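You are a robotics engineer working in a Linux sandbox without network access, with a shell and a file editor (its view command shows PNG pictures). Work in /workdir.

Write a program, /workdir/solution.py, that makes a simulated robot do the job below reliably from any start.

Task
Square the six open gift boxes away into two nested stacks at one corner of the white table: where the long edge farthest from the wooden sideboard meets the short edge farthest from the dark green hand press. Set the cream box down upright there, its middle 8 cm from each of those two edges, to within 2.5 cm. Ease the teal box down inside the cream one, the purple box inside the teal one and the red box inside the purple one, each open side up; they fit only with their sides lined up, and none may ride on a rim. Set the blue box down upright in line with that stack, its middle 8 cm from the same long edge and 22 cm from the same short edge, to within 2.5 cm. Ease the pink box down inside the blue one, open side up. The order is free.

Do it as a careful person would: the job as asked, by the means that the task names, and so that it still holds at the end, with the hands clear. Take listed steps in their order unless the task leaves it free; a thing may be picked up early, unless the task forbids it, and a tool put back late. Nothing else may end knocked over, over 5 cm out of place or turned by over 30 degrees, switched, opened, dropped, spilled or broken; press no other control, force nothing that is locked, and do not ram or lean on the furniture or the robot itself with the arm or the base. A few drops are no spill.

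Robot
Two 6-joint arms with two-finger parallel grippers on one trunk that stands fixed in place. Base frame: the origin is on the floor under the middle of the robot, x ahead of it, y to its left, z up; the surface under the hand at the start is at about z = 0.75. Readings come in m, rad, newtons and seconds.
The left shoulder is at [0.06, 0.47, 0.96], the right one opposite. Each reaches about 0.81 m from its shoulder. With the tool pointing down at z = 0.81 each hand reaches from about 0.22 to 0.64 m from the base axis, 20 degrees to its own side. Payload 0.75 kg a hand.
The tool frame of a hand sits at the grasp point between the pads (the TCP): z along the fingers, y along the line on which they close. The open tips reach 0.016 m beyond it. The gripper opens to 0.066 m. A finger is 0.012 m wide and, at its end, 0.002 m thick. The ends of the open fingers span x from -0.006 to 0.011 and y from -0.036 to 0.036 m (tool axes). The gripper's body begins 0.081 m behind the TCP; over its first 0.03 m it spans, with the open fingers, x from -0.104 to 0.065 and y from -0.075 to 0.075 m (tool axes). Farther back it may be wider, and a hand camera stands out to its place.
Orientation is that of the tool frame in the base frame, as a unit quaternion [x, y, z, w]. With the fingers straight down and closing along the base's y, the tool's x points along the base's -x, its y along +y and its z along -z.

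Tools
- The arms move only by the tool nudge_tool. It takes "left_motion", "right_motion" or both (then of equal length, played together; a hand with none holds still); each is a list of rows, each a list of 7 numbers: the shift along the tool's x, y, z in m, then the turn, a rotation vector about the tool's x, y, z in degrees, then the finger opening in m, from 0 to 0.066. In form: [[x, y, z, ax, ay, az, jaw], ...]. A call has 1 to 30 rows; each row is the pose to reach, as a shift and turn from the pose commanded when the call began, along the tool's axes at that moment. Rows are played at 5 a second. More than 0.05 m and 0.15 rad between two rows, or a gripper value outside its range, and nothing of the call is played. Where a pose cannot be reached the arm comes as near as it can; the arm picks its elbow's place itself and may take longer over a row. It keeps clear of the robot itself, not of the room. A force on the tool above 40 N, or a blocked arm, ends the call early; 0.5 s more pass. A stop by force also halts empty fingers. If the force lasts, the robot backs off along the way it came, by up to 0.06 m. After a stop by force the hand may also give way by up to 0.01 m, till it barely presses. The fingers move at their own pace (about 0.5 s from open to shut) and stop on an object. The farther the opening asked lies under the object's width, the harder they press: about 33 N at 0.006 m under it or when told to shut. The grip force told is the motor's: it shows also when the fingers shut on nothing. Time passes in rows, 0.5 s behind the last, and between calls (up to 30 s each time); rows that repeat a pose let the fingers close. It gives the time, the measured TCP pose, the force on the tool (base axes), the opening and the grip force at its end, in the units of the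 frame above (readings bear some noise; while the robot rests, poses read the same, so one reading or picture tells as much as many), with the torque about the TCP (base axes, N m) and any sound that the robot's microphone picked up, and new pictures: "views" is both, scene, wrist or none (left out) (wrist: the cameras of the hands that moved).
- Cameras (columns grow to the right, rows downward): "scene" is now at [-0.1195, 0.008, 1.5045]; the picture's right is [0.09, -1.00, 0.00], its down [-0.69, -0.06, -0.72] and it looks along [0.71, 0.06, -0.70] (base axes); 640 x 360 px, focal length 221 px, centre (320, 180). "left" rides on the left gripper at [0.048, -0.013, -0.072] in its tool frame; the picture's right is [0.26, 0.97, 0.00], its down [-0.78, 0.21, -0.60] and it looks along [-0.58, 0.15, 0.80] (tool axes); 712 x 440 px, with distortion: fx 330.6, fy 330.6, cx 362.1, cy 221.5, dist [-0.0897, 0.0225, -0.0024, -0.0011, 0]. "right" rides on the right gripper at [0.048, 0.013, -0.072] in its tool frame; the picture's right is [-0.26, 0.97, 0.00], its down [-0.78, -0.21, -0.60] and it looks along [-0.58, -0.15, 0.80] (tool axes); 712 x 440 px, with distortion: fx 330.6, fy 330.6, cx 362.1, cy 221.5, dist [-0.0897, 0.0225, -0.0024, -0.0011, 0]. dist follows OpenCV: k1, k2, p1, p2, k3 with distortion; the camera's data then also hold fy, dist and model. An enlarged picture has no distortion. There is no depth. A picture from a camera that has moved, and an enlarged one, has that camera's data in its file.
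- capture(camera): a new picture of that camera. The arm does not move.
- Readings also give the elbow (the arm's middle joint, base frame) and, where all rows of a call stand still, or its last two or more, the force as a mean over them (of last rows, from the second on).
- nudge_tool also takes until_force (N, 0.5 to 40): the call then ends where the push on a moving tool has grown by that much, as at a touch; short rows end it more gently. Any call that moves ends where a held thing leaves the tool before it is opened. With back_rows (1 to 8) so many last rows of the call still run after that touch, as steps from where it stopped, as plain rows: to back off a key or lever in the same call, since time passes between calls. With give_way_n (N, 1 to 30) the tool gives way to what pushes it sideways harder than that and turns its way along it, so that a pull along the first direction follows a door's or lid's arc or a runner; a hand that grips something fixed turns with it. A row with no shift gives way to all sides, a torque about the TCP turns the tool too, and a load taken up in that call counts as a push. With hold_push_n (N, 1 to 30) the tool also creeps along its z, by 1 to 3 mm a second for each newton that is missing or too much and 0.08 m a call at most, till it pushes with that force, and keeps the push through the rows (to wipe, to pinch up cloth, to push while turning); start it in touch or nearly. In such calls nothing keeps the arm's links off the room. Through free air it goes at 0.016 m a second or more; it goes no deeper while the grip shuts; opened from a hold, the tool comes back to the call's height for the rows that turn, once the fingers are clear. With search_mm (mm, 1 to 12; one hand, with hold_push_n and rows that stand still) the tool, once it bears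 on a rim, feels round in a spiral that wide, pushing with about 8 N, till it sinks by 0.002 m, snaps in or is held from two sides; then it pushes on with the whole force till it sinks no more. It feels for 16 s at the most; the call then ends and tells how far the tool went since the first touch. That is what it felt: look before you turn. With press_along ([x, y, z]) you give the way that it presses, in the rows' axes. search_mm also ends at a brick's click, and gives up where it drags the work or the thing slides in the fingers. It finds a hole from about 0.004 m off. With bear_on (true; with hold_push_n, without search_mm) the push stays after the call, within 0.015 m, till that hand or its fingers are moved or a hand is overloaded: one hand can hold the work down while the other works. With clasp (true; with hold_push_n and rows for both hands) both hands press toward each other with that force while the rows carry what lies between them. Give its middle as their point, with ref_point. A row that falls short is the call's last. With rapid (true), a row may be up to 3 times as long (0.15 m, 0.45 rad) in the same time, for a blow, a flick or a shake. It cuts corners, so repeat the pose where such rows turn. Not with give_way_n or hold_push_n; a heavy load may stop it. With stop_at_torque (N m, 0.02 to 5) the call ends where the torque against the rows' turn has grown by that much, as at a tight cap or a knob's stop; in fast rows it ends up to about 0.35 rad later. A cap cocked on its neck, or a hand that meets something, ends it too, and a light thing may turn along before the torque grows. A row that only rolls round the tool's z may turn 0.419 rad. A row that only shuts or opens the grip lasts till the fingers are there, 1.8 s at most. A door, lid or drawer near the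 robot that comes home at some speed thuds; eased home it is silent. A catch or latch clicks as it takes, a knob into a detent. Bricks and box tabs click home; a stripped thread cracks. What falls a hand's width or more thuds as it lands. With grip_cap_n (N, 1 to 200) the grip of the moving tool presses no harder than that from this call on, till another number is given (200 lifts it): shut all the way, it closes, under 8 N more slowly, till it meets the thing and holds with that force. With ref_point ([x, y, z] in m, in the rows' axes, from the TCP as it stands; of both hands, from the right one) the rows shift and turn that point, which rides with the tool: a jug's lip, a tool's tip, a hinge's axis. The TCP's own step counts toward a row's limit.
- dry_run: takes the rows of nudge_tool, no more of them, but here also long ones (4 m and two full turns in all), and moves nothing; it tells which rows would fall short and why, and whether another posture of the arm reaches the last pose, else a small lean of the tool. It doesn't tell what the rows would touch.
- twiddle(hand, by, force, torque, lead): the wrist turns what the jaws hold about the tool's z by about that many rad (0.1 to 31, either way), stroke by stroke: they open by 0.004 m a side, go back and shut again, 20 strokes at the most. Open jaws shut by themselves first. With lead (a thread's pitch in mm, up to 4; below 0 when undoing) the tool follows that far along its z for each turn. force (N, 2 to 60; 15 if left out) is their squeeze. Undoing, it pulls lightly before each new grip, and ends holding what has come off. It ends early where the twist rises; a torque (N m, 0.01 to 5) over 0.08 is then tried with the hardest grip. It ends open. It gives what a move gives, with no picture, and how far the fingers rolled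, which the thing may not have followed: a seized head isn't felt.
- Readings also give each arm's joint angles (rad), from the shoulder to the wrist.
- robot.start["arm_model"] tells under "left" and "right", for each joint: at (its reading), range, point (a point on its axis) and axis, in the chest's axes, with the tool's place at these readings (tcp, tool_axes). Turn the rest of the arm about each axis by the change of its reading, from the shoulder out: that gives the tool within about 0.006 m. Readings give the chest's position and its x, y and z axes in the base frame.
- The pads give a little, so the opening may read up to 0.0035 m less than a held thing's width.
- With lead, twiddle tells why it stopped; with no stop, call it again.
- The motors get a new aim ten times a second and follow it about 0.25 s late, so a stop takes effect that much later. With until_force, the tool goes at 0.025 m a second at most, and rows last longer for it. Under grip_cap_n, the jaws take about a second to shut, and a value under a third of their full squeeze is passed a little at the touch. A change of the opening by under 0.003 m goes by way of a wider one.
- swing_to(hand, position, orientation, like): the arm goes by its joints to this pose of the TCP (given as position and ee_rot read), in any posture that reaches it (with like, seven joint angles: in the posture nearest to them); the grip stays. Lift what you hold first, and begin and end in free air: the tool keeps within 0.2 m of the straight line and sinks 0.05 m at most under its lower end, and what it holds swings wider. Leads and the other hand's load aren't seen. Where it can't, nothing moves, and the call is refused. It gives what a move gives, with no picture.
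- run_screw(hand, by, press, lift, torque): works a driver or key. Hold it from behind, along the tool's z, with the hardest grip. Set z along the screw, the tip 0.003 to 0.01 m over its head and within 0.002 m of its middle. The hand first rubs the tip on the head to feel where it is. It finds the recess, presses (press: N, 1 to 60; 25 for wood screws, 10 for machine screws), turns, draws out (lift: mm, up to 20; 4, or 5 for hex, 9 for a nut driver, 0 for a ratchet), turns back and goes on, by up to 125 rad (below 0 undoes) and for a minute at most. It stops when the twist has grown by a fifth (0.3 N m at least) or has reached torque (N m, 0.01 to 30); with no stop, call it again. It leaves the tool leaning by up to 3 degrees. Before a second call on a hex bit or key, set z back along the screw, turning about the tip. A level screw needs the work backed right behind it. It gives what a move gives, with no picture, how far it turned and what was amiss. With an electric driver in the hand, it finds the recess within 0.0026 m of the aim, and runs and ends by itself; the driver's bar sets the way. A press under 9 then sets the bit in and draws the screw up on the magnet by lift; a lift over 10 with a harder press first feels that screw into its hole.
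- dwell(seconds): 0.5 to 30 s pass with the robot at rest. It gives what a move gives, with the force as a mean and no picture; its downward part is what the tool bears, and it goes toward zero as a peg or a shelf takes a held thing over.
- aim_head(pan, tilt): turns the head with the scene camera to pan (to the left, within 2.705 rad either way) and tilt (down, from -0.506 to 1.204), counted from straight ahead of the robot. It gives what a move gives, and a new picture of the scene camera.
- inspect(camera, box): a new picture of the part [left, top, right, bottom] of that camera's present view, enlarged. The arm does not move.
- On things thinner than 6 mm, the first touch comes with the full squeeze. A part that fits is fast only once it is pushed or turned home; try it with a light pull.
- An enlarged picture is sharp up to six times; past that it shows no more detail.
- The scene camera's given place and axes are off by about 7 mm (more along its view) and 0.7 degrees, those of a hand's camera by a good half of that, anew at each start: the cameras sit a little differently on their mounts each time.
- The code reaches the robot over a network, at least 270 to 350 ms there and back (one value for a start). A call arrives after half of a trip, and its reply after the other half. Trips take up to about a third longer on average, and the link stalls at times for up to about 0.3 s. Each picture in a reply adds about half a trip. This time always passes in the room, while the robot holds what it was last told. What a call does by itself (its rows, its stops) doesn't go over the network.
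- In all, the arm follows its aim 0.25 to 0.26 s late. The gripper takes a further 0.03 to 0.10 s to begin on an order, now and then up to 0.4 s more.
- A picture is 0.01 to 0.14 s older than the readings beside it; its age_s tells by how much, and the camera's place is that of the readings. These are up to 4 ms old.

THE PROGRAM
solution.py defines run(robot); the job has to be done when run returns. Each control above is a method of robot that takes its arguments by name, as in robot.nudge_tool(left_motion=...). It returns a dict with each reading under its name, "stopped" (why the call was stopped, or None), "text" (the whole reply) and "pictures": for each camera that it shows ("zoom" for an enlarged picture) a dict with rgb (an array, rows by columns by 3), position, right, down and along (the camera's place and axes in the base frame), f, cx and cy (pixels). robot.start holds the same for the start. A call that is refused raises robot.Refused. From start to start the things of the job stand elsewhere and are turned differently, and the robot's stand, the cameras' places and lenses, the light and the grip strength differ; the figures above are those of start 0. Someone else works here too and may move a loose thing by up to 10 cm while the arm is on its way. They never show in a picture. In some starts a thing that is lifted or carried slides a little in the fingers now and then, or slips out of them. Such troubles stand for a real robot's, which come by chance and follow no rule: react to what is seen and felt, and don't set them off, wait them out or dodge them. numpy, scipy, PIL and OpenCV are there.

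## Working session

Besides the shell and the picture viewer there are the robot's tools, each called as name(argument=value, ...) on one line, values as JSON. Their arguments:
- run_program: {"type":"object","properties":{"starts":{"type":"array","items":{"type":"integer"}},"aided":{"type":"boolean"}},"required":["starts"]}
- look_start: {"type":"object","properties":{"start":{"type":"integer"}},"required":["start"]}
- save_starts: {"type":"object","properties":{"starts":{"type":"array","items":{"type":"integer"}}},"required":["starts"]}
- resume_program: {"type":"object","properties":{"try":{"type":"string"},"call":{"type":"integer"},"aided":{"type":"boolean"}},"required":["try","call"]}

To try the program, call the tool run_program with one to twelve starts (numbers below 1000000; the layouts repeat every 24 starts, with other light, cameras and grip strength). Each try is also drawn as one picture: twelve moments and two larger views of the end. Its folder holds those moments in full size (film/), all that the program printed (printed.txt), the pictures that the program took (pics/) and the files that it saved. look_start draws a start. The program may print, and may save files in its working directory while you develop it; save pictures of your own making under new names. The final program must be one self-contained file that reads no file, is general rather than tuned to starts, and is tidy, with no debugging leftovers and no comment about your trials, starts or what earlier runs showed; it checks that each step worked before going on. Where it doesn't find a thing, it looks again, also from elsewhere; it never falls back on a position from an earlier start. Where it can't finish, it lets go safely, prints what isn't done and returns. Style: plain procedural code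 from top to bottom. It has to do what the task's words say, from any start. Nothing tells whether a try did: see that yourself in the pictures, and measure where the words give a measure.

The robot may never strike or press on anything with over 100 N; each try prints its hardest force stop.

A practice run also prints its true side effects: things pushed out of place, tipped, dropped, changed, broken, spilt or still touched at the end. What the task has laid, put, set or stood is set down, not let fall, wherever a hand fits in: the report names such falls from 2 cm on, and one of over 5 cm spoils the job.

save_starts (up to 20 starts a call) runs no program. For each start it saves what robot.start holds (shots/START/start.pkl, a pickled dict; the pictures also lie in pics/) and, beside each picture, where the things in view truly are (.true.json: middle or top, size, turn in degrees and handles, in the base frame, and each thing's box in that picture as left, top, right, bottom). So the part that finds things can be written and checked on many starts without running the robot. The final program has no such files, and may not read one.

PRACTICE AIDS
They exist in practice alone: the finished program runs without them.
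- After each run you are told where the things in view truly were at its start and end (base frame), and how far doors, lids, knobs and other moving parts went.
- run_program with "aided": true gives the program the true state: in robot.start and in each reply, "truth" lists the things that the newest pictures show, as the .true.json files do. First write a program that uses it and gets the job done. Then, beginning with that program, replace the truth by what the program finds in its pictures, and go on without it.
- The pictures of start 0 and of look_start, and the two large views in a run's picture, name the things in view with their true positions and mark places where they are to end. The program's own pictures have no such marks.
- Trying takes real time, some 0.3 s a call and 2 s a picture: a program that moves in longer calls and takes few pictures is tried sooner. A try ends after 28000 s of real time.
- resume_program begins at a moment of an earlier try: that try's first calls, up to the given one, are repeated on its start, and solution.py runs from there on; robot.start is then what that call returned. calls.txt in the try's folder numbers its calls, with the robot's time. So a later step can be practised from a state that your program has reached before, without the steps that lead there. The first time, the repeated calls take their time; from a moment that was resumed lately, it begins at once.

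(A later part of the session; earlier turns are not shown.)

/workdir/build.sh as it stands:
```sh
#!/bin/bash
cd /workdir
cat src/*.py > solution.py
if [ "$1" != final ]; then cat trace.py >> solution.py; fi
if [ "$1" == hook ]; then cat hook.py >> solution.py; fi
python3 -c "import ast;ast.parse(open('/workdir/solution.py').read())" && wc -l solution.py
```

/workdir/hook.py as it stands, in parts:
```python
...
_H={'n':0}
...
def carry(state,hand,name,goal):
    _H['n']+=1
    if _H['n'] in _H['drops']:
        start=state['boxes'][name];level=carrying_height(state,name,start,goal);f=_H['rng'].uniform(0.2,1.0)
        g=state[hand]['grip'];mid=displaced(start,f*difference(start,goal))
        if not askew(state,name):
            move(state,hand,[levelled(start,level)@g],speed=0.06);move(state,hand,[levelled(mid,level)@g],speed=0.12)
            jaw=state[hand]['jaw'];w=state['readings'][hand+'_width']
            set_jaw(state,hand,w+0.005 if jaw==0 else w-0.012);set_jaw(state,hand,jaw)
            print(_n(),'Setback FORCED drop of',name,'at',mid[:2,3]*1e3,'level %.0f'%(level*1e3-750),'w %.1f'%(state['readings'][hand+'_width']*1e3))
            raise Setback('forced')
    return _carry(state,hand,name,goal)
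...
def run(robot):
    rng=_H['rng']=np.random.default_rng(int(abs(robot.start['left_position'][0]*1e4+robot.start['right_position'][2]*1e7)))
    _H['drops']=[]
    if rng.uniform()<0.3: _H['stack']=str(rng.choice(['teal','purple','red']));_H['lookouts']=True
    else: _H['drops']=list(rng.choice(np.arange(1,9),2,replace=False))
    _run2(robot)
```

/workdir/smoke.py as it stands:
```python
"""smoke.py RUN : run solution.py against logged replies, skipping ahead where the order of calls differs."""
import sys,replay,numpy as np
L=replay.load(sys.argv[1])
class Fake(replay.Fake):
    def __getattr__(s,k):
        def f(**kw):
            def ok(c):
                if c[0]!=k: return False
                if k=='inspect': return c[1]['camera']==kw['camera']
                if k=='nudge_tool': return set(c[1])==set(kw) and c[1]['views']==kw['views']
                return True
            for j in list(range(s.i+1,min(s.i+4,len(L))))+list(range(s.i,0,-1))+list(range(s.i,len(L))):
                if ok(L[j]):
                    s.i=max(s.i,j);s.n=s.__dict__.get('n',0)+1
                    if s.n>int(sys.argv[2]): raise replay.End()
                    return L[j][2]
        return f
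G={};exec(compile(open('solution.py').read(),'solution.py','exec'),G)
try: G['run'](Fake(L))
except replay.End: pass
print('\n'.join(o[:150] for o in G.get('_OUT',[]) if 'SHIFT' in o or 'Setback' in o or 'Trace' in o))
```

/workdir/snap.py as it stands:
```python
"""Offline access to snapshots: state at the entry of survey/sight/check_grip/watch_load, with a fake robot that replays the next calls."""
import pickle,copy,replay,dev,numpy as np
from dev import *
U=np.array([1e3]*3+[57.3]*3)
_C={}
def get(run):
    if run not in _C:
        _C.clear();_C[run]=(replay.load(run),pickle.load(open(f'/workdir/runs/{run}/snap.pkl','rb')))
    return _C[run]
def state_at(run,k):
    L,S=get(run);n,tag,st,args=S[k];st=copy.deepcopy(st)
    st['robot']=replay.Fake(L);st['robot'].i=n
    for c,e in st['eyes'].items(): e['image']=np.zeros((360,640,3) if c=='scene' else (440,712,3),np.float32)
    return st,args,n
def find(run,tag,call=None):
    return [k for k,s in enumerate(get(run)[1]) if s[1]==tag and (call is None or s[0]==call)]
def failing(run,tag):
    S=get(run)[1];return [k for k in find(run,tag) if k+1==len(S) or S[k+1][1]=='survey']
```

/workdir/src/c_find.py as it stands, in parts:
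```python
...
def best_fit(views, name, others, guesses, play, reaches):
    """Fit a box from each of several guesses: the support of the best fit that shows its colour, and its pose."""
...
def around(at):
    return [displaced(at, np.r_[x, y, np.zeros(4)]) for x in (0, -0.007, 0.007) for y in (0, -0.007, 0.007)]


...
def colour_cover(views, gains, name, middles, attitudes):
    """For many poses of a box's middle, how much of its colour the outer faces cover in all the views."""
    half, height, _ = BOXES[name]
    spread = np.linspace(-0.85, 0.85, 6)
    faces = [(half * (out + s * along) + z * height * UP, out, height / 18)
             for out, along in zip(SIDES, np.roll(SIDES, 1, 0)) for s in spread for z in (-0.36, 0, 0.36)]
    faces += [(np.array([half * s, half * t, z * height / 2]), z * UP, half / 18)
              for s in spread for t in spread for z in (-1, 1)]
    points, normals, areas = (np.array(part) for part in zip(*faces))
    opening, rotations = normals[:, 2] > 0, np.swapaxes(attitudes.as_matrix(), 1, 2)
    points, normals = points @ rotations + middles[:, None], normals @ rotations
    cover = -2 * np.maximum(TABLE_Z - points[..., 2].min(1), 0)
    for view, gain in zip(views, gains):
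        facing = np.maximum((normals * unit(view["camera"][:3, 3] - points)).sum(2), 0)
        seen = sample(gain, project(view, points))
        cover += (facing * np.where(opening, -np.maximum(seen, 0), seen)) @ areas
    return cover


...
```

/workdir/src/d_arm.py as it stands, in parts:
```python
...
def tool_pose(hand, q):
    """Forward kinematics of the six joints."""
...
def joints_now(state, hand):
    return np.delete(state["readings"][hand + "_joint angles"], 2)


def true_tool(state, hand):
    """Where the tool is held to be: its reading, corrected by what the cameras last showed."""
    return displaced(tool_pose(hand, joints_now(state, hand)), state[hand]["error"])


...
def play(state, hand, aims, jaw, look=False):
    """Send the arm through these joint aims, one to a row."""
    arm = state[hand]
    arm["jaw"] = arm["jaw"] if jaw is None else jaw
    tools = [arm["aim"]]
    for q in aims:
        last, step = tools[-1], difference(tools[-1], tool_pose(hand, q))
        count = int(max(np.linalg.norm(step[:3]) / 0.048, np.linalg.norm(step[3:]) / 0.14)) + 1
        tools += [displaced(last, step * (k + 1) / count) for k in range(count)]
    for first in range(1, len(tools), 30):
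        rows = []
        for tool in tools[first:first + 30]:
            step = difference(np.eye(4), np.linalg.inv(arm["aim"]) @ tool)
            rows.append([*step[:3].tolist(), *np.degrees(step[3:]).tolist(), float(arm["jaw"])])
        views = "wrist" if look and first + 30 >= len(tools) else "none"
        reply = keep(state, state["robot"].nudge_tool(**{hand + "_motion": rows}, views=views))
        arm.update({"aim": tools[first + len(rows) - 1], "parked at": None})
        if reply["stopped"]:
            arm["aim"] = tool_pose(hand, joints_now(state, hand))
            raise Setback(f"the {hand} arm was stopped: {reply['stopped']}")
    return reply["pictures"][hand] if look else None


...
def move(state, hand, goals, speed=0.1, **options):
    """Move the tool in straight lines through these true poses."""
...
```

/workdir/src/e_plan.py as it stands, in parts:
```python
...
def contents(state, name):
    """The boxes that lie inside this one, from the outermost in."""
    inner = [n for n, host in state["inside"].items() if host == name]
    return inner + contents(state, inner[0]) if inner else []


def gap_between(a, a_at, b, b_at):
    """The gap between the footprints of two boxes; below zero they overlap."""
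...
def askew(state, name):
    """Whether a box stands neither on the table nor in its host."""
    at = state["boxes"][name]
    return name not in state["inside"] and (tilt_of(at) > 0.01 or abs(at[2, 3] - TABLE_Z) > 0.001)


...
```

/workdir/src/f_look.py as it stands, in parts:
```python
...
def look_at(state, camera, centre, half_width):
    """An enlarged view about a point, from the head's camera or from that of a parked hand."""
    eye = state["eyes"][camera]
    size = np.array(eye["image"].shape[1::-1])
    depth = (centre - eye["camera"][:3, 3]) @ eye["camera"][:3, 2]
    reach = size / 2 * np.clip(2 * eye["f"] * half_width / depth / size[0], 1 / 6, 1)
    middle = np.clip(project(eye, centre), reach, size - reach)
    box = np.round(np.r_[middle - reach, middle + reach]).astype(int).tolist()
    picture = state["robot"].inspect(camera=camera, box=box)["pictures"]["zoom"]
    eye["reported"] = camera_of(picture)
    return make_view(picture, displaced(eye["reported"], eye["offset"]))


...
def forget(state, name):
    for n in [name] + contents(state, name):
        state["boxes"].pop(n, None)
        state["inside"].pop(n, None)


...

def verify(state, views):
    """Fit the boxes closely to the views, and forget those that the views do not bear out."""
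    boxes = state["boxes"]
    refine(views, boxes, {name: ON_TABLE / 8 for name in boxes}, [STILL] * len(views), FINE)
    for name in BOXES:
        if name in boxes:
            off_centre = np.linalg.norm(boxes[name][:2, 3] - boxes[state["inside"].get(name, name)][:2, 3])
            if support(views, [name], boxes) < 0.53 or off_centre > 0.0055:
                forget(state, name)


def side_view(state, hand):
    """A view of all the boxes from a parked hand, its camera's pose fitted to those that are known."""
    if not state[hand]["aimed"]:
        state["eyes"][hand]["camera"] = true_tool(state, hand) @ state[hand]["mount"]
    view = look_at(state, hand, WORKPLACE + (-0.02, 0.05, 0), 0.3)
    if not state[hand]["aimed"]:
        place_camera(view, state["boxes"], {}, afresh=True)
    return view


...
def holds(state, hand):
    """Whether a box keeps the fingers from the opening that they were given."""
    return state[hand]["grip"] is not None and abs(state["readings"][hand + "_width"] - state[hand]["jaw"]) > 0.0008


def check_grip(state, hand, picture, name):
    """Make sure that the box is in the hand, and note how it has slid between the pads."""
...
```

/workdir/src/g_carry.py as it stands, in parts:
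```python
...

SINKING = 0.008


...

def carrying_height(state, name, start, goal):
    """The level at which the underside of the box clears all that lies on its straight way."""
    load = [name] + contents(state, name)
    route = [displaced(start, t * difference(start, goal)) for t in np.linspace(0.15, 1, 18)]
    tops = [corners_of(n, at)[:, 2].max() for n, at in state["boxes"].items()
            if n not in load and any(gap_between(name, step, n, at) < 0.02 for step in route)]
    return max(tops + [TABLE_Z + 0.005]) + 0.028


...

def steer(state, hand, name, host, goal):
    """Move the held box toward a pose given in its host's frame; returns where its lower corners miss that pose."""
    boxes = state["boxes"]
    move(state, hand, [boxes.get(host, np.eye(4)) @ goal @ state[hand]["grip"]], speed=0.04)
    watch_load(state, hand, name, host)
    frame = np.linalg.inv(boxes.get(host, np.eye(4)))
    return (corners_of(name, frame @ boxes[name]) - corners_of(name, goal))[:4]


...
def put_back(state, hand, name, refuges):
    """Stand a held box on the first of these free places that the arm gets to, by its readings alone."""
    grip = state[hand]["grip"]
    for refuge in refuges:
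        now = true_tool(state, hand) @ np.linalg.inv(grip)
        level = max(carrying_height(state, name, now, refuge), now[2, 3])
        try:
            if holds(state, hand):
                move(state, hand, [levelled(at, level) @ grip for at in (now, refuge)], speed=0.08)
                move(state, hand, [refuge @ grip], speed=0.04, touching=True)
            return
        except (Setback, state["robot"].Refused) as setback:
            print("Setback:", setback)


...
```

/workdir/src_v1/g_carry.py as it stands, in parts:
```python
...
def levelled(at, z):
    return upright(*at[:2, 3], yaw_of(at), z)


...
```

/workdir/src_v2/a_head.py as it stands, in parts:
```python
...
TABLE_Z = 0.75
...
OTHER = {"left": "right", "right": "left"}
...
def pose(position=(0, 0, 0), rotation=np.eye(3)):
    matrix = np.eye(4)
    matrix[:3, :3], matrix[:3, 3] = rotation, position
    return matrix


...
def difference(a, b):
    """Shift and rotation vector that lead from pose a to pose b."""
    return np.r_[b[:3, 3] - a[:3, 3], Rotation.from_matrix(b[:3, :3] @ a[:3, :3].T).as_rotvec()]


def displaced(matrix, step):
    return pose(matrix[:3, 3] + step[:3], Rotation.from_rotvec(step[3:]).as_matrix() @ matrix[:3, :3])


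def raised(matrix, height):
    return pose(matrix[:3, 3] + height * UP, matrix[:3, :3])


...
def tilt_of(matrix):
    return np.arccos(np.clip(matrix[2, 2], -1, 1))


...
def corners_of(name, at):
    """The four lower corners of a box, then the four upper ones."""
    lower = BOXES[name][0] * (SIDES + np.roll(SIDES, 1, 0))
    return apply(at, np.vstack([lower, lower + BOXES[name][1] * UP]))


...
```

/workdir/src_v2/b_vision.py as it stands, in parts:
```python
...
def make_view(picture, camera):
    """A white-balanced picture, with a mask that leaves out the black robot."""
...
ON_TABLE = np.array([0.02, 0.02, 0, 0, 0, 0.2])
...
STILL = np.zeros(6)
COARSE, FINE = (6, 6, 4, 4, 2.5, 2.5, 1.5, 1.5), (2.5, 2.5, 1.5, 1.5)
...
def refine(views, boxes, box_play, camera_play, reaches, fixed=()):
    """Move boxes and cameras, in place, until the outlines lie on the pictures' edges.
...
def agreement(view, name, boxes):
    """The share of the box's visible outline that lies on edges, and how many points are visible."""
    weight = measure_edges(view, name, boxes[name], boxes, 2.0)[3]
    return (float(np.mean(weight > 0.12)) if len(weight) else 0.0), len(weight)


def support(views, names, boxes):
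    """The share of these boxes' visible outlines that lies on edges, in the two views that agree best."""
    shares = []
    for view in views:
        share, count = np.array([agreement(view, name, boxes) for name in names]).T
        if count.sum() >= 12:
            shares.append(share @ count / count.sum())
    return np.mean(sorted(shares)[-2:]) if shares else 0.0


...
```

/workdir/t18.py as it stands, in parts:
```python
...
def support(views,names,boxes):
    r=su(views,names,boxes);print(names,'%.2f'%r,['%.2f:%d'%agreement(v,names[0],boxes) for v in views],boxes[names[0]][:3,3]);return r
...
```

View /workdir/v/a.png

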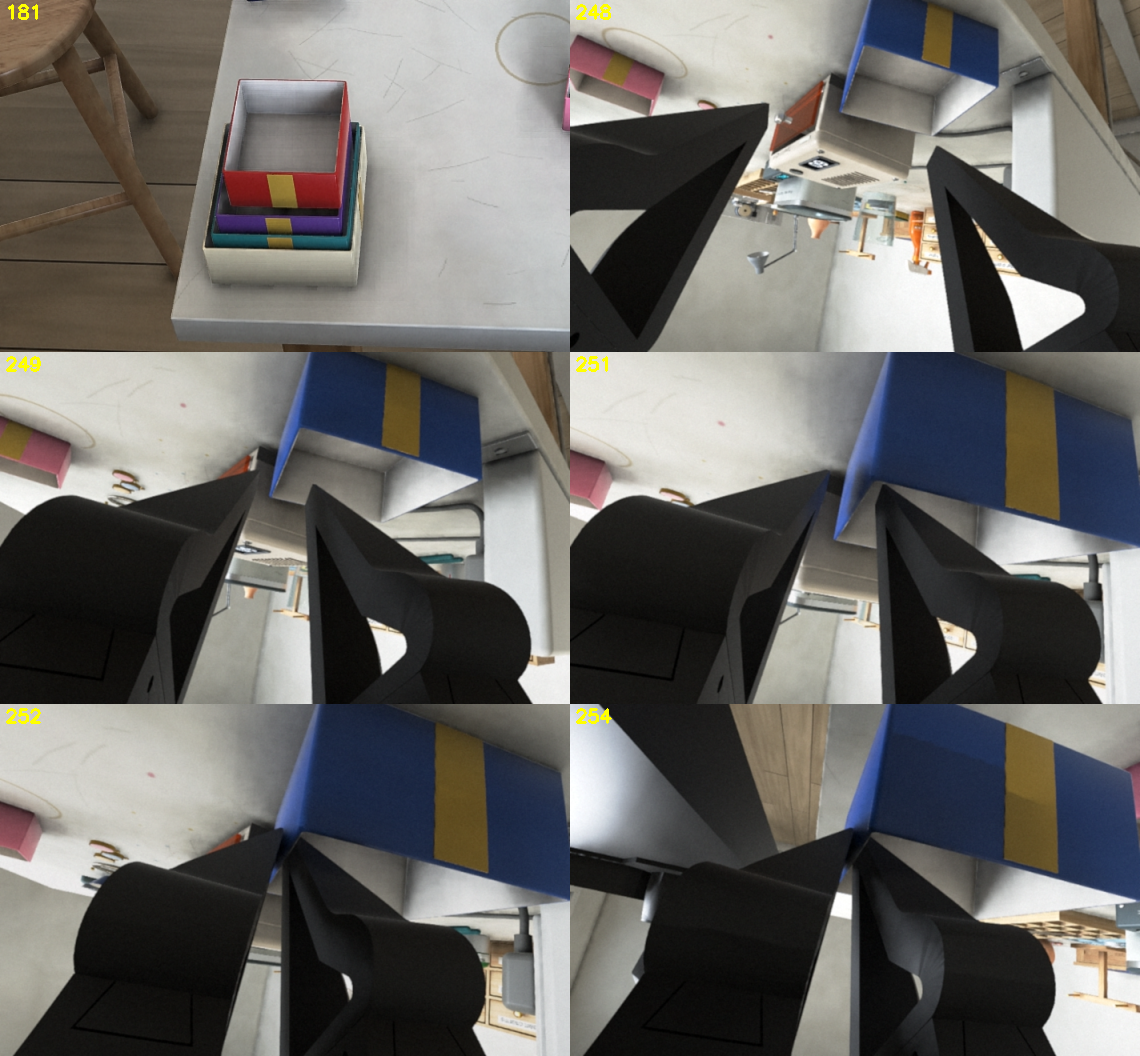

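```bash
cd /workdir && python3 - <<'EOF'
def sub(f,a,b):
    s=open('src/'+f).read();assert s.count(a)==1,(f,a,s.count(a));open('src/'+f,'w').write(s.replace(a,b))
sub('b_vision.py','''    """The share of these boxes' visible outlines that lies on edges, in the two views that agree best."""
    shares = []
    for view in views:
        share, count = np.array([agreement(view, name, boxes) for name in names]).T
        if count.sum() >= 12:
            shares.append(share @ count / count.sum())
    return np.mean(sorted(shares)[-2:]) if shares else 0.0''','''    """The share of these boxes' visible outlines that lies on edges, for the two cameras that agree best."""
    shares = {}
    for view in views:
        share, count = np.array([agreement(view, name, boxes) for name in names]).T
        if count.sum() >= 12:
            shares[view["source"]] = max(shares.get(view["source"], 0), share @ count / count.sum())
    return np.mean(sorted(shares.values())[-2:]) if shares else 0.0''')
sub('f_look.py','''    return make_view(picture, displaced(eye["reported"], eye["offset"]))''','''    return {**make_view(picture, displaced(eye["reported"], eye["offset"])), "source": camera}''')
sub('d_arm.py','''            arm["aim"] = tool_pose(hand, joints_now(state, hand))
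''','''            arm["aim"] = tool_pose(hand, joints_now(state, hand))
            state[OTHER[hand]]["parked at"] = None
''')
s=open('src/g_carry.py').read()
a=s.index('def carrying_height');b=s.index('def steer')
s=s[:a]+'''def route_between(state, name, start, goal):
    """Level poses from over one place to over another, by the table's bare front part and clear of the boxes."""
    stops = [start, goal]
    for index, end in ((1, start), (-1, goal)):
        too_far_back = (np.linalg.inv(state["corner"]) @ end)[0, 3] - BARE_FRONT
        if too_far_back > 0:
            stops.insert(index, pose(-too_far_back * state["corner"][:3, 0]) @ end)
    steps = [displaced(a, t * difference(a, b)) for a, b in zip(stops, stops[1:]) for t in np.linspace(0, 1, 20)]
    load = [name] + contents(state, name)
    tops = [corners_of(n, at)[:, 2].max() for n, at in state["boxes"].items()
            if n not in load and any(gap_between(name, step, n, at) < 0.02 for step in steps)]
    return [levelled(stop, max(tops + [TABLE_Z + 0.005]) + 0.028) for stop in stops]


def carry(state, hand, name, goal):
    """Lift the box straight up, level it, and take it to above its goal."""
    start = state["boxes"][name]
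    over_start, *onward = route_between(state, name, start, goal)
    stages = [(over_start, 0.06)] + [(at, 0.12) for at in onward]
    if askew(state, name):
        lifted = raised(start, max(over_start[2, 3] - corners_of(name, start)[:, 2].min(), 0.01))
        righted = levelled(lifted, max(lifted[2, 3] * (tilt_of(start) < 0.8), over_start[2, 3]))
        stages[:1] = [(lifted, 0.05), (righted, 0.06)]
    for at, speed in stages:
        check_grip(state, hand, move(state, hand, [at @ state[hand]["grip"]], speed=speed, look=True), name)


'''+s[b:]
open('src/g_carry.py','w').write(s)
sub('g_carry.py','''        now = true_tool(state, hand) @ np.linalg.inv(grip)
        level = max(carrying_height(state, name, now, refuge), now[2, 3])
        try:
            if holds(state, hand):
                move(state, hand, [levelled(at, level) @ grip for at in (now, refuge)], speed=0.08)
''','''        now = true_tool(state, hand) @ np.linalg.inv(grip)
        far = np.linalg.norm(difference(now, refuge)[:2]) > 0.02
        try:
            if far and holds(state, hand):
                move(state, hand, [at @ grip for at in route_between(state, name, now, refuge)], speed=0.08)
            if holds(state, hand):
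''')
sub('g_carry.py','''SINKING = 0.008
''','''# How far spread fingers take a box below its host's rim, and how far from the long edge boxes are carried across.
SINKING, BARE_FRONT = 0.008, 0.31
''')
s=open('hook.py').read()
s=s.replace("level=carrying_height(state,name,start,goal);f=_H['rng'].uniform(0.2,1.0)","R=route_between(state,name,start,goal);level=R[0][2,3];f=_H['rng'].uniform(0.5,1.0)")
s=s.replace("mid=displaced(start,f*difference(start,goal))","mid=displaced(R[-2],f*difference(R[-2],goal))").replace("move(state,hand,[levelled(start,level)@g],speed=0.06)","move(state,hand,[a@g for a in R[:-1]],speed=0.08)")
s=s.replace("rng.uniform()<0.3","rng.uniform()<0.0").replace("rng.choice(np.arange(1,9),2,replace=False)","rng.choice(np.arange(2,10),4,replace=False)")
open('hook.py','w').write(s)
EOF
./build.sh hook; export OMP_NUM_THREADS=1; ANY=1 python3 t18.py 018_start0 174 2>&1 | tail -3 | cut -c1-250; python3 smoke.py 017_start22 230 | cut -c1-200 | head -12; RUNS='01[78]' timeout 500 python3 bench2.py 2>&1 | tail -30
```

```text
1483 solution.py
['red'] 0.33 ['0.11:46', '0.17:35', '0.49:41'] [0.41 0.14 0.81]
['red'] 0.35 ['0.17:48', '0.50:24', '0.20:35'] [0.41 0.14 0.81]
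{'teal': 'cream', 'purple': 'teal'} {'pink': array([ 0.54, -0.11,  0.75]), 'blue': array([0.68, 0.18, 0.75]), 'teal': array([0.41, 0.15, 0.75]), 'cream': array([0.41, 0.15, 0.75]), 'purple': array([0.41, 0.15, 0.76]), 'red': array([0.4 , 0.15, 0.8 ])
['Setback: forced', 'Setback: no hand can take the blue box', 'Setback: no hand can take the blue box', 'Setback: no hand can take the blue box'] setbacks 4 calls 231 pics 156 cpu 121
#8 SHIFT cream -> [366.6 248.2] left cost 0.0 lean 0 q [ 1.   0.6  1.7 -0.   0.9 -0.8] [ 0.7  0.3  2.1 -0.   0.7 -0.9] mount [-4.4  1.1  0.9] {-1: 1, 
#33 SHIFT teal -> cream left cost 0.0 lean 0 q [ 0.5  0.6  1.6 -0.   1.  -1.1] [ 0.7  0.3  2.1 -0.   0.7 -0.8] mount [-4.4  1.1  0.9] {-1: 1, 1: 1}
#67 SHIFT purple -> teal left cost 1.3 lean 16 q [ 0.7  0.8  1.2 -0.2  0.9 -2.2] [ 0.6  0.2  2.3 -0.4  0.5 -2.2] mount [-4.4  1.1  0.9] {-1: 1, 1: 1}
#111 SHIFT red -> purple left cost 3.3 lean 16 q [ 1.1  0.9  1.1 -0.2  1.  -2.3] [ 0.7  0.3  2.2 -0.4  0.5 -2.1] mount [-4.3  1.   0.8] {-1: 2, 1: 1}
#121 Setback FORCED drop of red at [356.1 106.8] level 93 w 65.9
Setback: forced
Setback: no hand can take the blue box
Setback: no hand can take the blue box
Setback: no hand can take the blue box
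#159 SHIFT blue -> [365.1 108.2] left cost 18.2 lean 48 q [ 0.3  1.   1.  -0.5  0.4  0.6] [ 1.1  0.5  2.1 -1.5  0.7  2.4] mount [-4.4  1.1  0.9] {-1: 
#198 SHIFT pink -> [353.9 -11.7] right cost 5.8 lean 24 q [ 0.8  0.9  1.1 -0.3  0.8 -2.4] [ 1.1  0.7  1.6 -0.6  0.8 -1.6] mount [4.4 1.1 0.3] {-1: 1, 
018_start10 91 missing ['cream', 'teal', 'purple']
017_start22 103 missing ['blue']
018_start0 72 missing ['purple']
018_start0 174 missing ['red']
018_start0 183 missing ['purple', 'red']
018_start0 192 missing ['red']
018_start0 203 missing ['red']
018_start0 212 missing ['red']
018_start3 166 missing ['red']
true cream 178 [0.54 0.76 0.89 0.97 0.98] ('018_start10', 187)
true teal 44 [0.71 0.75 0.86 0.93 0.95] ('017_start22', 26)
true purple 65 [0.79 0.81 0.88 0.95 0.96] ('018_start0', 26)
true red 112 [0.84 0.86 0.97 1.   1.  ] ('017_start37', 1)
true blue 178 [0.6  0.69 0.88 0.98 1.  ] ('017_start22', 59)
true pink 163 [0.8  0.88 0.94 0.97 1.  ] ('017_start24', 192)
nest teal 134 [0.5  0.82 0.93 0.99 1.  ] ('018_start0', 183)
nest purple 111 [0.53 0.83 0.93 0.99 1.  ] ('018_start0', 174)
nest red 61 [0.61 0.79 0.9  0.98 1.  ] ('017_start30', 152)
nest pink 16 [0.74 0.77 0.91 0.98 0.99] ('017_start30', 217)
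false teal 44 [0.16 0.19 0.22 0.31 0.37] ('018_start10', 1)
false purple 67 [0.   0.   0.23 0.33 0.52] ('018_start0', 183)
false red 115 [0.11 0.14 0.19 0.27 0.3 ] ('018_start6', 77)
false pink 162 [0.05 0.09 0.17 0.29 0.35] ('018_start7', 274)
```

```bash
cd /workdir && export OMP_NUM_THREADS=1; ANY=1 N=3 python3 t18.py 018_start0 174 2>&1 | grep -v "^\['red'\] 0.[0-3]" | tail -12 | cut -c1-200; cp v/a.png v/b.png; ANY=1 N=3 python3 t18.py 017_start22 103 2>&1 | grep "blue" | cut -c1-200 | head -8; cp v/a.png v/c.png;  N=3 python3 t18.py 018_start10 91 2>&1 | grep "cream" | cut -c1-200 | head -8; python3 - <<'EOF'
import cv2,numpy as np
ims=[]
for f in 'bca':
    m=cv2.imread(f'v/{f}.png');r=np.hstack([m[:440,:712],m[:440,712:],m[440:,:712]]);ims.append(cv2.resize(r,None,fx=0.72,fy=0.72,interpolation=cv2.INTER_AREA))
cv2.imwrite('v/a.png',np.vstack(ims))
EOF
```

```text
['red'] 0.60 ['0.60:81'] [0.47 0.15 0.75]
['red'] 0.60 ['0.60:81'] [0.47 0.15 0.75]
['red'] 0.58 ['0.58:76'] [0.47 0.16 0.75]
['red'] 0.47 ['0.47:83'] [0.46 0.16 0.75]
['red'] 0.54 ['0.54:83'] [0.46 0.16 0.75]
['red'] 0.64 ['0.64:90'] [0.47 0.16 0.75]
['red'] 0.42 ['0.78:81', '0.04:89', '0.05:76'] [0.47 0.16 0.75]
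['red'] 0.43 ['0.11:47', '0.26:31', '0.60:30'] [0.4  0.15 0.8 ]
['red'] 0.42 ['0.17:46', '0.30:23', '0.54:37'] [0.41 0.14 0.81]
['red'] 0.40 ['0.13:47', '0.26:31', '0.55:31'] [0.4  0.15 0.81]
['red'] 0.51 ['0.07:44', '0.44:27', '0.58:26'] [0.4  0.15 0.8 ]
{'teal': 'cream', 'purple': 'teal'} {'pink': array([ 0.54, -0.11,  0.75]), 'blue': array([0.68, 0.18, 0.75]), 'teal': array([0.41, 0.15, 0.75]), 'cream': array([0.41, 0.15, 0.75]), 'purple': array([0.
['blue'] 0.46 ['0.67:141', '0.00:0', '0.24:67'] [0.75 0.25 0.75]
['blue'] 0.49 ['0.72:141', '0.00:0', '0.24:67', '0.73:142', '0.00:0'] [0.75 0.25 0.75]
forget blue [0.75 0.25 0.75]
anyhow blue
['blue'] 0.68 ['0.68:141'] [0.75 0.25 0.75]
['blue'] 0.66 ['0.66:141'] [0.75 0.24 0.75]
['blue'] 0.71 ['0.71:141'] [0.75 0.25 0.75]
['blue'] 0.68 ['0.68:141'] [0.75 0.25 0.75]
['cream'] 0.53 ['0.61:145', '0.41:73', '0.37:78', '0.64:145'] [0.37 0.24 0.75]
forget cream [0.37 0.24 0.75]
anyhow creamTraceback (most recent call last):
  File "<stdin>", line 4, in <module>
    return _nx.concatenate(arrs, 1, dtype=dtype, casting=casting)
           ~~~~~~~~~~~~~~~^^^^^^^^^^^^^^^^^^^^^^^^^^^^^^^^^^^^^^^
ValueError: all the input array dimensions except for the concatenation axis must match exactly, but along dimension 0, the array at index 0 has size 440 and the array at index 2 has size 446
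```

View /workdir/v/a.png

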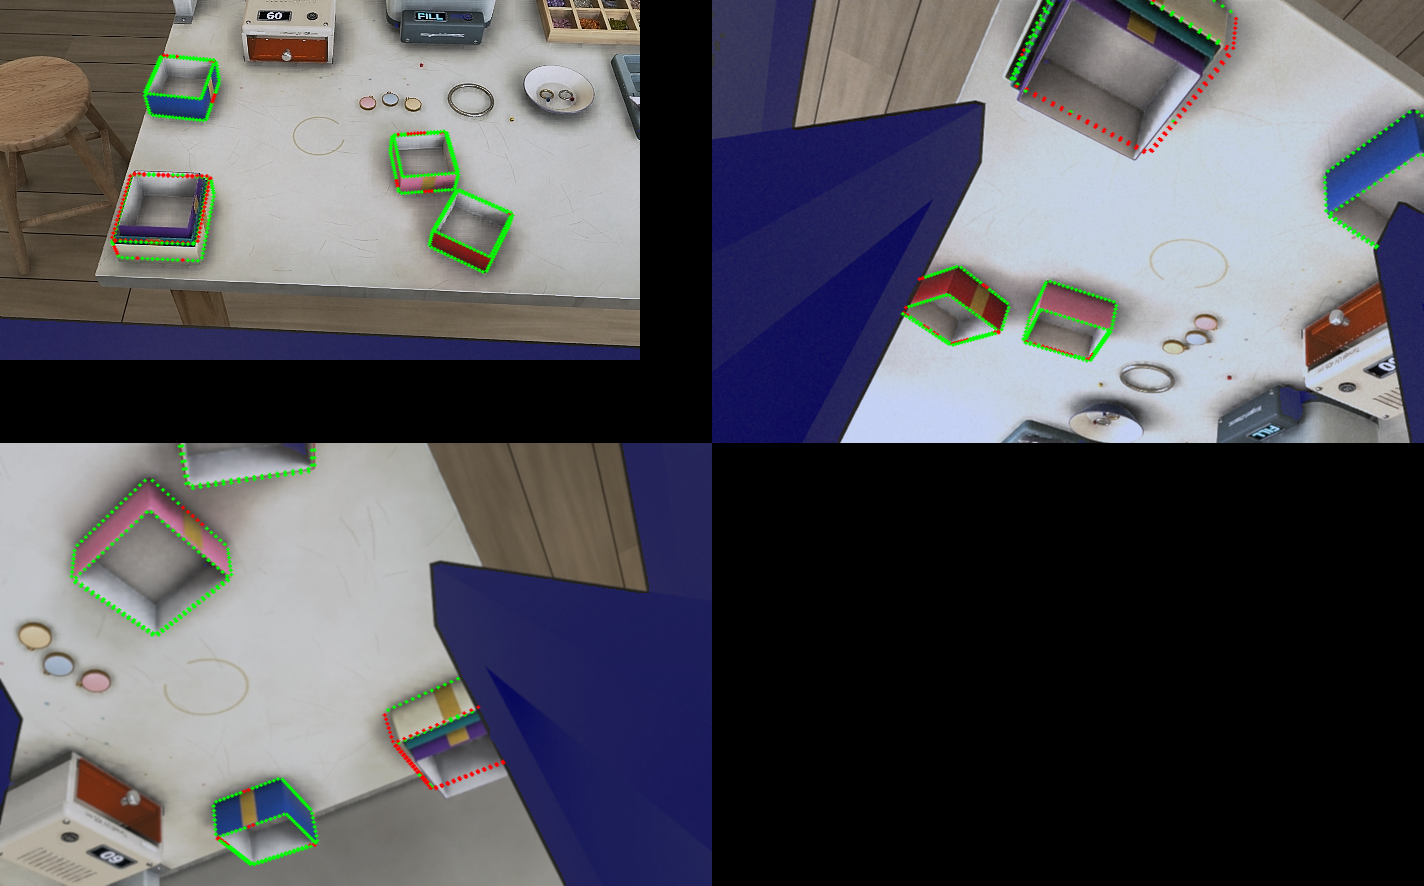

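```bash
cd /workdir && export OMP_NUM_THREADS=1; python3 - <<'EOF'
def sub(f,a,b):
    s=open('src/'+f).read();assert s.count(a)==1,(f,a,s.count(a));open('src/'+f,'w').write(s.replace(a,b))
sub('c_find.py','''    cover = -2 * np.maximum(TABLE_Z - points[..., 2].min(1), 0)
''','''    # Poses that sink into the table or have their opening downward are held to be unlikely.
    cover = -2 * np.maximum(TABLE_Z - points[..., 2].min(1), 0) + 0.05 * np.minimum(rotations[:, 2, 2], 0)
''')
EOF
N=3 python3 t18.py 018_start10 91 2>&1 | grep -v "\] 0.[0-9]* \['[0-9.:]*'\]" | cut -c1-170 | head -30; sed -n 61,68p runs/018_start10/trace.txt | cut -c1-170; ANY=1 N=3 python3 t18.py 017_start22 103 2>&1 | grep "^\['blue" | grep -v "\] 0.[0-9]* \['[0-9.:]*'\]" | sort -k2 -r | head -4;  ANY=1 N=3 python3 t18.py 018_start0 174 2>&1 | grep "^\['red" | grep -v "\] 0.[0-9]* \['[0-9.:]*'\]" | sort -k2 -r | head -4
```

```text
[1, 26, 58, 91, 107, 122, 123, 151, 187, 217, 244, 272, 298, 342]
['red'] 1.00 ['0.99:142', '0.84:128', '1.00:50'] [ 0.37 -0.17  0.75]
['pink'] 0.93 ['0.89:142', '0.89:142', '0.96:142'] [ 0.48 -0.11  0.75]
['blue'] 0.97 ['0.94:142', '1.00:64', '0.92:142'] [0.62 0.26 0.75]
['cream'] 0.53 ['0.61:145', '0.41:73', '0.37:78', '0.64:145'] [0.37 0.24 0.75]
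forget cream [0.37 0.24 0.75]
['red'] 1.00 ['0.99:142', '0.84:128', '1.00:50', '0.00:0'] [ 0.37 -0.17  0.75]
['blue'] 0.96 ['0.94:142', '0.98:64', '0.92:142', '1.00:4'] [0.62 0.26 0.75]
['pink'] 0.93 ['0.89:142', '0.89:142', '0.96:142', '0.00:0'] [ 0.48 -0.11  0.75]
['red'] 1.00 ['0.99:142', '0.84:128', '1.00:50', '0.00:0'] [ 0.37 -0.17  0.75]
['blue'] 0.97 ['0.94:142', '1.00:64', '0.91:142', '1.00:4'] [0.62 0.26 0.75]
['pink'] 0.93 ['0.89:142', '0.89:142', '0.96:142', '0.00:0'] [ 0.48 -0.11  0.75]
anyhow cream
anyhow teal
anyhow purple
{} {'red': array([ 0.37, -0.17,  0.75]), 'pink': array([ 0.48, -0.11,  0.75]), 'blue': array([0.62, 0.26, 0.75])}
#88   watch purple 0.95:22/0.76:107 rel xy [ 0.2 -0.1] over rim [-21.8 -22.2 -21.8 -21.3] yaw 0.1 host 0.97:36/0.96:45[369.2 236.5] TRUE [-1.  0.] z -22 yaw 0 tilt 0 err 
#100 survey t=202 corner [288. 318.] {'teal': 'cream', 'purple': 'teal'} errL [  7.  -14.1  -5.9  -0.1   1.2   0.2] errR [  9.2 -12.1  -2.7  -1.1   1.8  -2. ]
      red [ 369.7 -171.9  750. ] -28.0 tilt 0.0 0.99:142/0.84:128/1.00:50/0.00:0
      pink [ 484.8 -114.9  750. ] 7.9 tilt 0.0 0.89:142/0.89:142/0.96:142/0.00:0
      blue [617.3 257.  750. ] -5.2 tilt 0.0 0.94:142/0.98:64/0.92:142/1.00:4
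      purple [368.6 235.4 757.6] -0.1 tilt 0.0 0.98:102/0.82:113/0.90:71/1.00:102
      teal [366.5 235.9 753.8] -0.0 tilt 0.0 0.72:76/0.84:43/0.94:16/0.72:76
      cream [371.2 236.8 750. ] 0.0 tilt 0.0 0.61:145/0.41:73/0.37:78/0.64:145
['blue'] 0.63 ['0.63:141', '0.00:0', '0.62:71'] [0.75 0.24 0.75]
['blue'] 0.62 ['0.63:141', '0.00:0', '0.61:71'] [0.75 0.24 0.75]
['blue'] 0.60 ['0.68:142', '0.00:0', '0.51:71'] [0.75 0.25 0.75]
['blue'] 0.60 ['0.50:141', '0.00:0', '0.69:71'] [0.75 0.25 0.75]
['red'] 0.96 ['0.93:142', '0.95:142', '0.98:140'] [0.41 0.14 0.81]
['red'] 0.96 ['0.93:142', '0.95:142', '0.98:140'] [0.41 0.14 0.81]
['red'] 0.96 ['0.93:142', '0.95:142', '0.98:140'] [0.41 0.14 0.81]
['red'] 0.96 ['0.93:142', '0.95:142', '0.98:140'] [0.41 0.14 0.81]
```

```bash
cd /workdir && export OMP_NUM_THREADS=1; python3 - <<'EOF'
s=open('src/f_look.py').read()
a=s.index('def verify');b=s.index('def side_view')
s=s[:a]+'''def verify(state, views):
    """Fit the boxes closely to the views, and forget those that the views do not bear out."""
    boxes = state["boxes"]
    refine(views, boxes, {name: ON_TABLE / 8 for name in boxes}, [STILL] * len(views), FINE)
    for name in (n for n in BOXES if n in boxes):
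        share = support(views, [name], boxes)
        if share < 0.7:
            other_share, at = best_fit(views, name, boxes, around(boxes[name]), ON_TABLE / 4, COARSE[2:])
            if other_share > share + 0.05:
                share, boxes[name] = other_share, at
        off_centre = np.linalg.norm(boxes[name][:2, 3] - boxes[state["inside"].get(name, name)][:2, 3])
        if share < 0.5 or off_centre > 0.0055:
            forget(state, name)


'''+s[b:]
open('src/f_look.py','w').write(s)
EOF
N=3 python3 t18.py 018_start10 91 2>&1 | grep  "^\['cream\|forget" | sort -k2 -r | head -3 | cut -c1-170; RUNS='01[78]' timeout 560 python3 bench2.py 2>&1 | tail -30; ./build.sh hook
```

```text
['cream'] 0.85 ['0.67:141', '0.84:64', '0.72:46', '0.87:141'] [0.36 0.24 0.75]
['cream'] 0.70 ['0.58:95', '0.53:60', '0.71:21', '0.68:95'] [0.37 0.24 0.75]
['cream'] 0.57 ['0.58:144', '0.40:93', '0.47:77', '0.68:144'] [0.37 0.24 0.75]
018_start3 166 missing ['red']
true cream 179 [0.73 0.79 0.89 0.97 0.98] ('017_start46', 1)
true teal 44 [0.71 0.75 0.86 0.93 0.95] ('017_start22', 26)
true purple 65 [0.79 0.81 0.88 0.95 0.96] ('018_start0', 26)
true red 112 [0.84 0.86 0.97 1.   1.  ] ('017_start37', 1)
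true blue 179 [0.54 0.7  0.88 0.98 1.  ] ('017_start22', 103)
true pink 163 [0.8  0.88 0.94 0.97 1.  ] ('017_start24', 192)
nest teal 135 [0.81 0.83 0.94 0.99 1.  ] ('018_start0', 192)
nest purple 113 [0.52 0.79 0.93 0.99 1.  ] ('018_start0', 183)
nest red 61 [0.61 0.79 0.9  0.98 1.  ] ('017_start30', 152)
nest pink 16 [0.74 0.77 0.91 0.98 0.99] ('017_start30', 217)
false teal 44 [0.16 0.19 0.22 0.31 0.37] ('018_start10', 1)
false purple 66 [0.   0.   0.21 0.33 0.34] ('018_start0', 99)
false red 117 [0.11 0.13 0.19 0.27 0.3 ] ('018_start6', 77)
false pink 163 [0.05 0.09 0.18 0.29 0.35] ('018_start7', 274)
1488 solution.py
```

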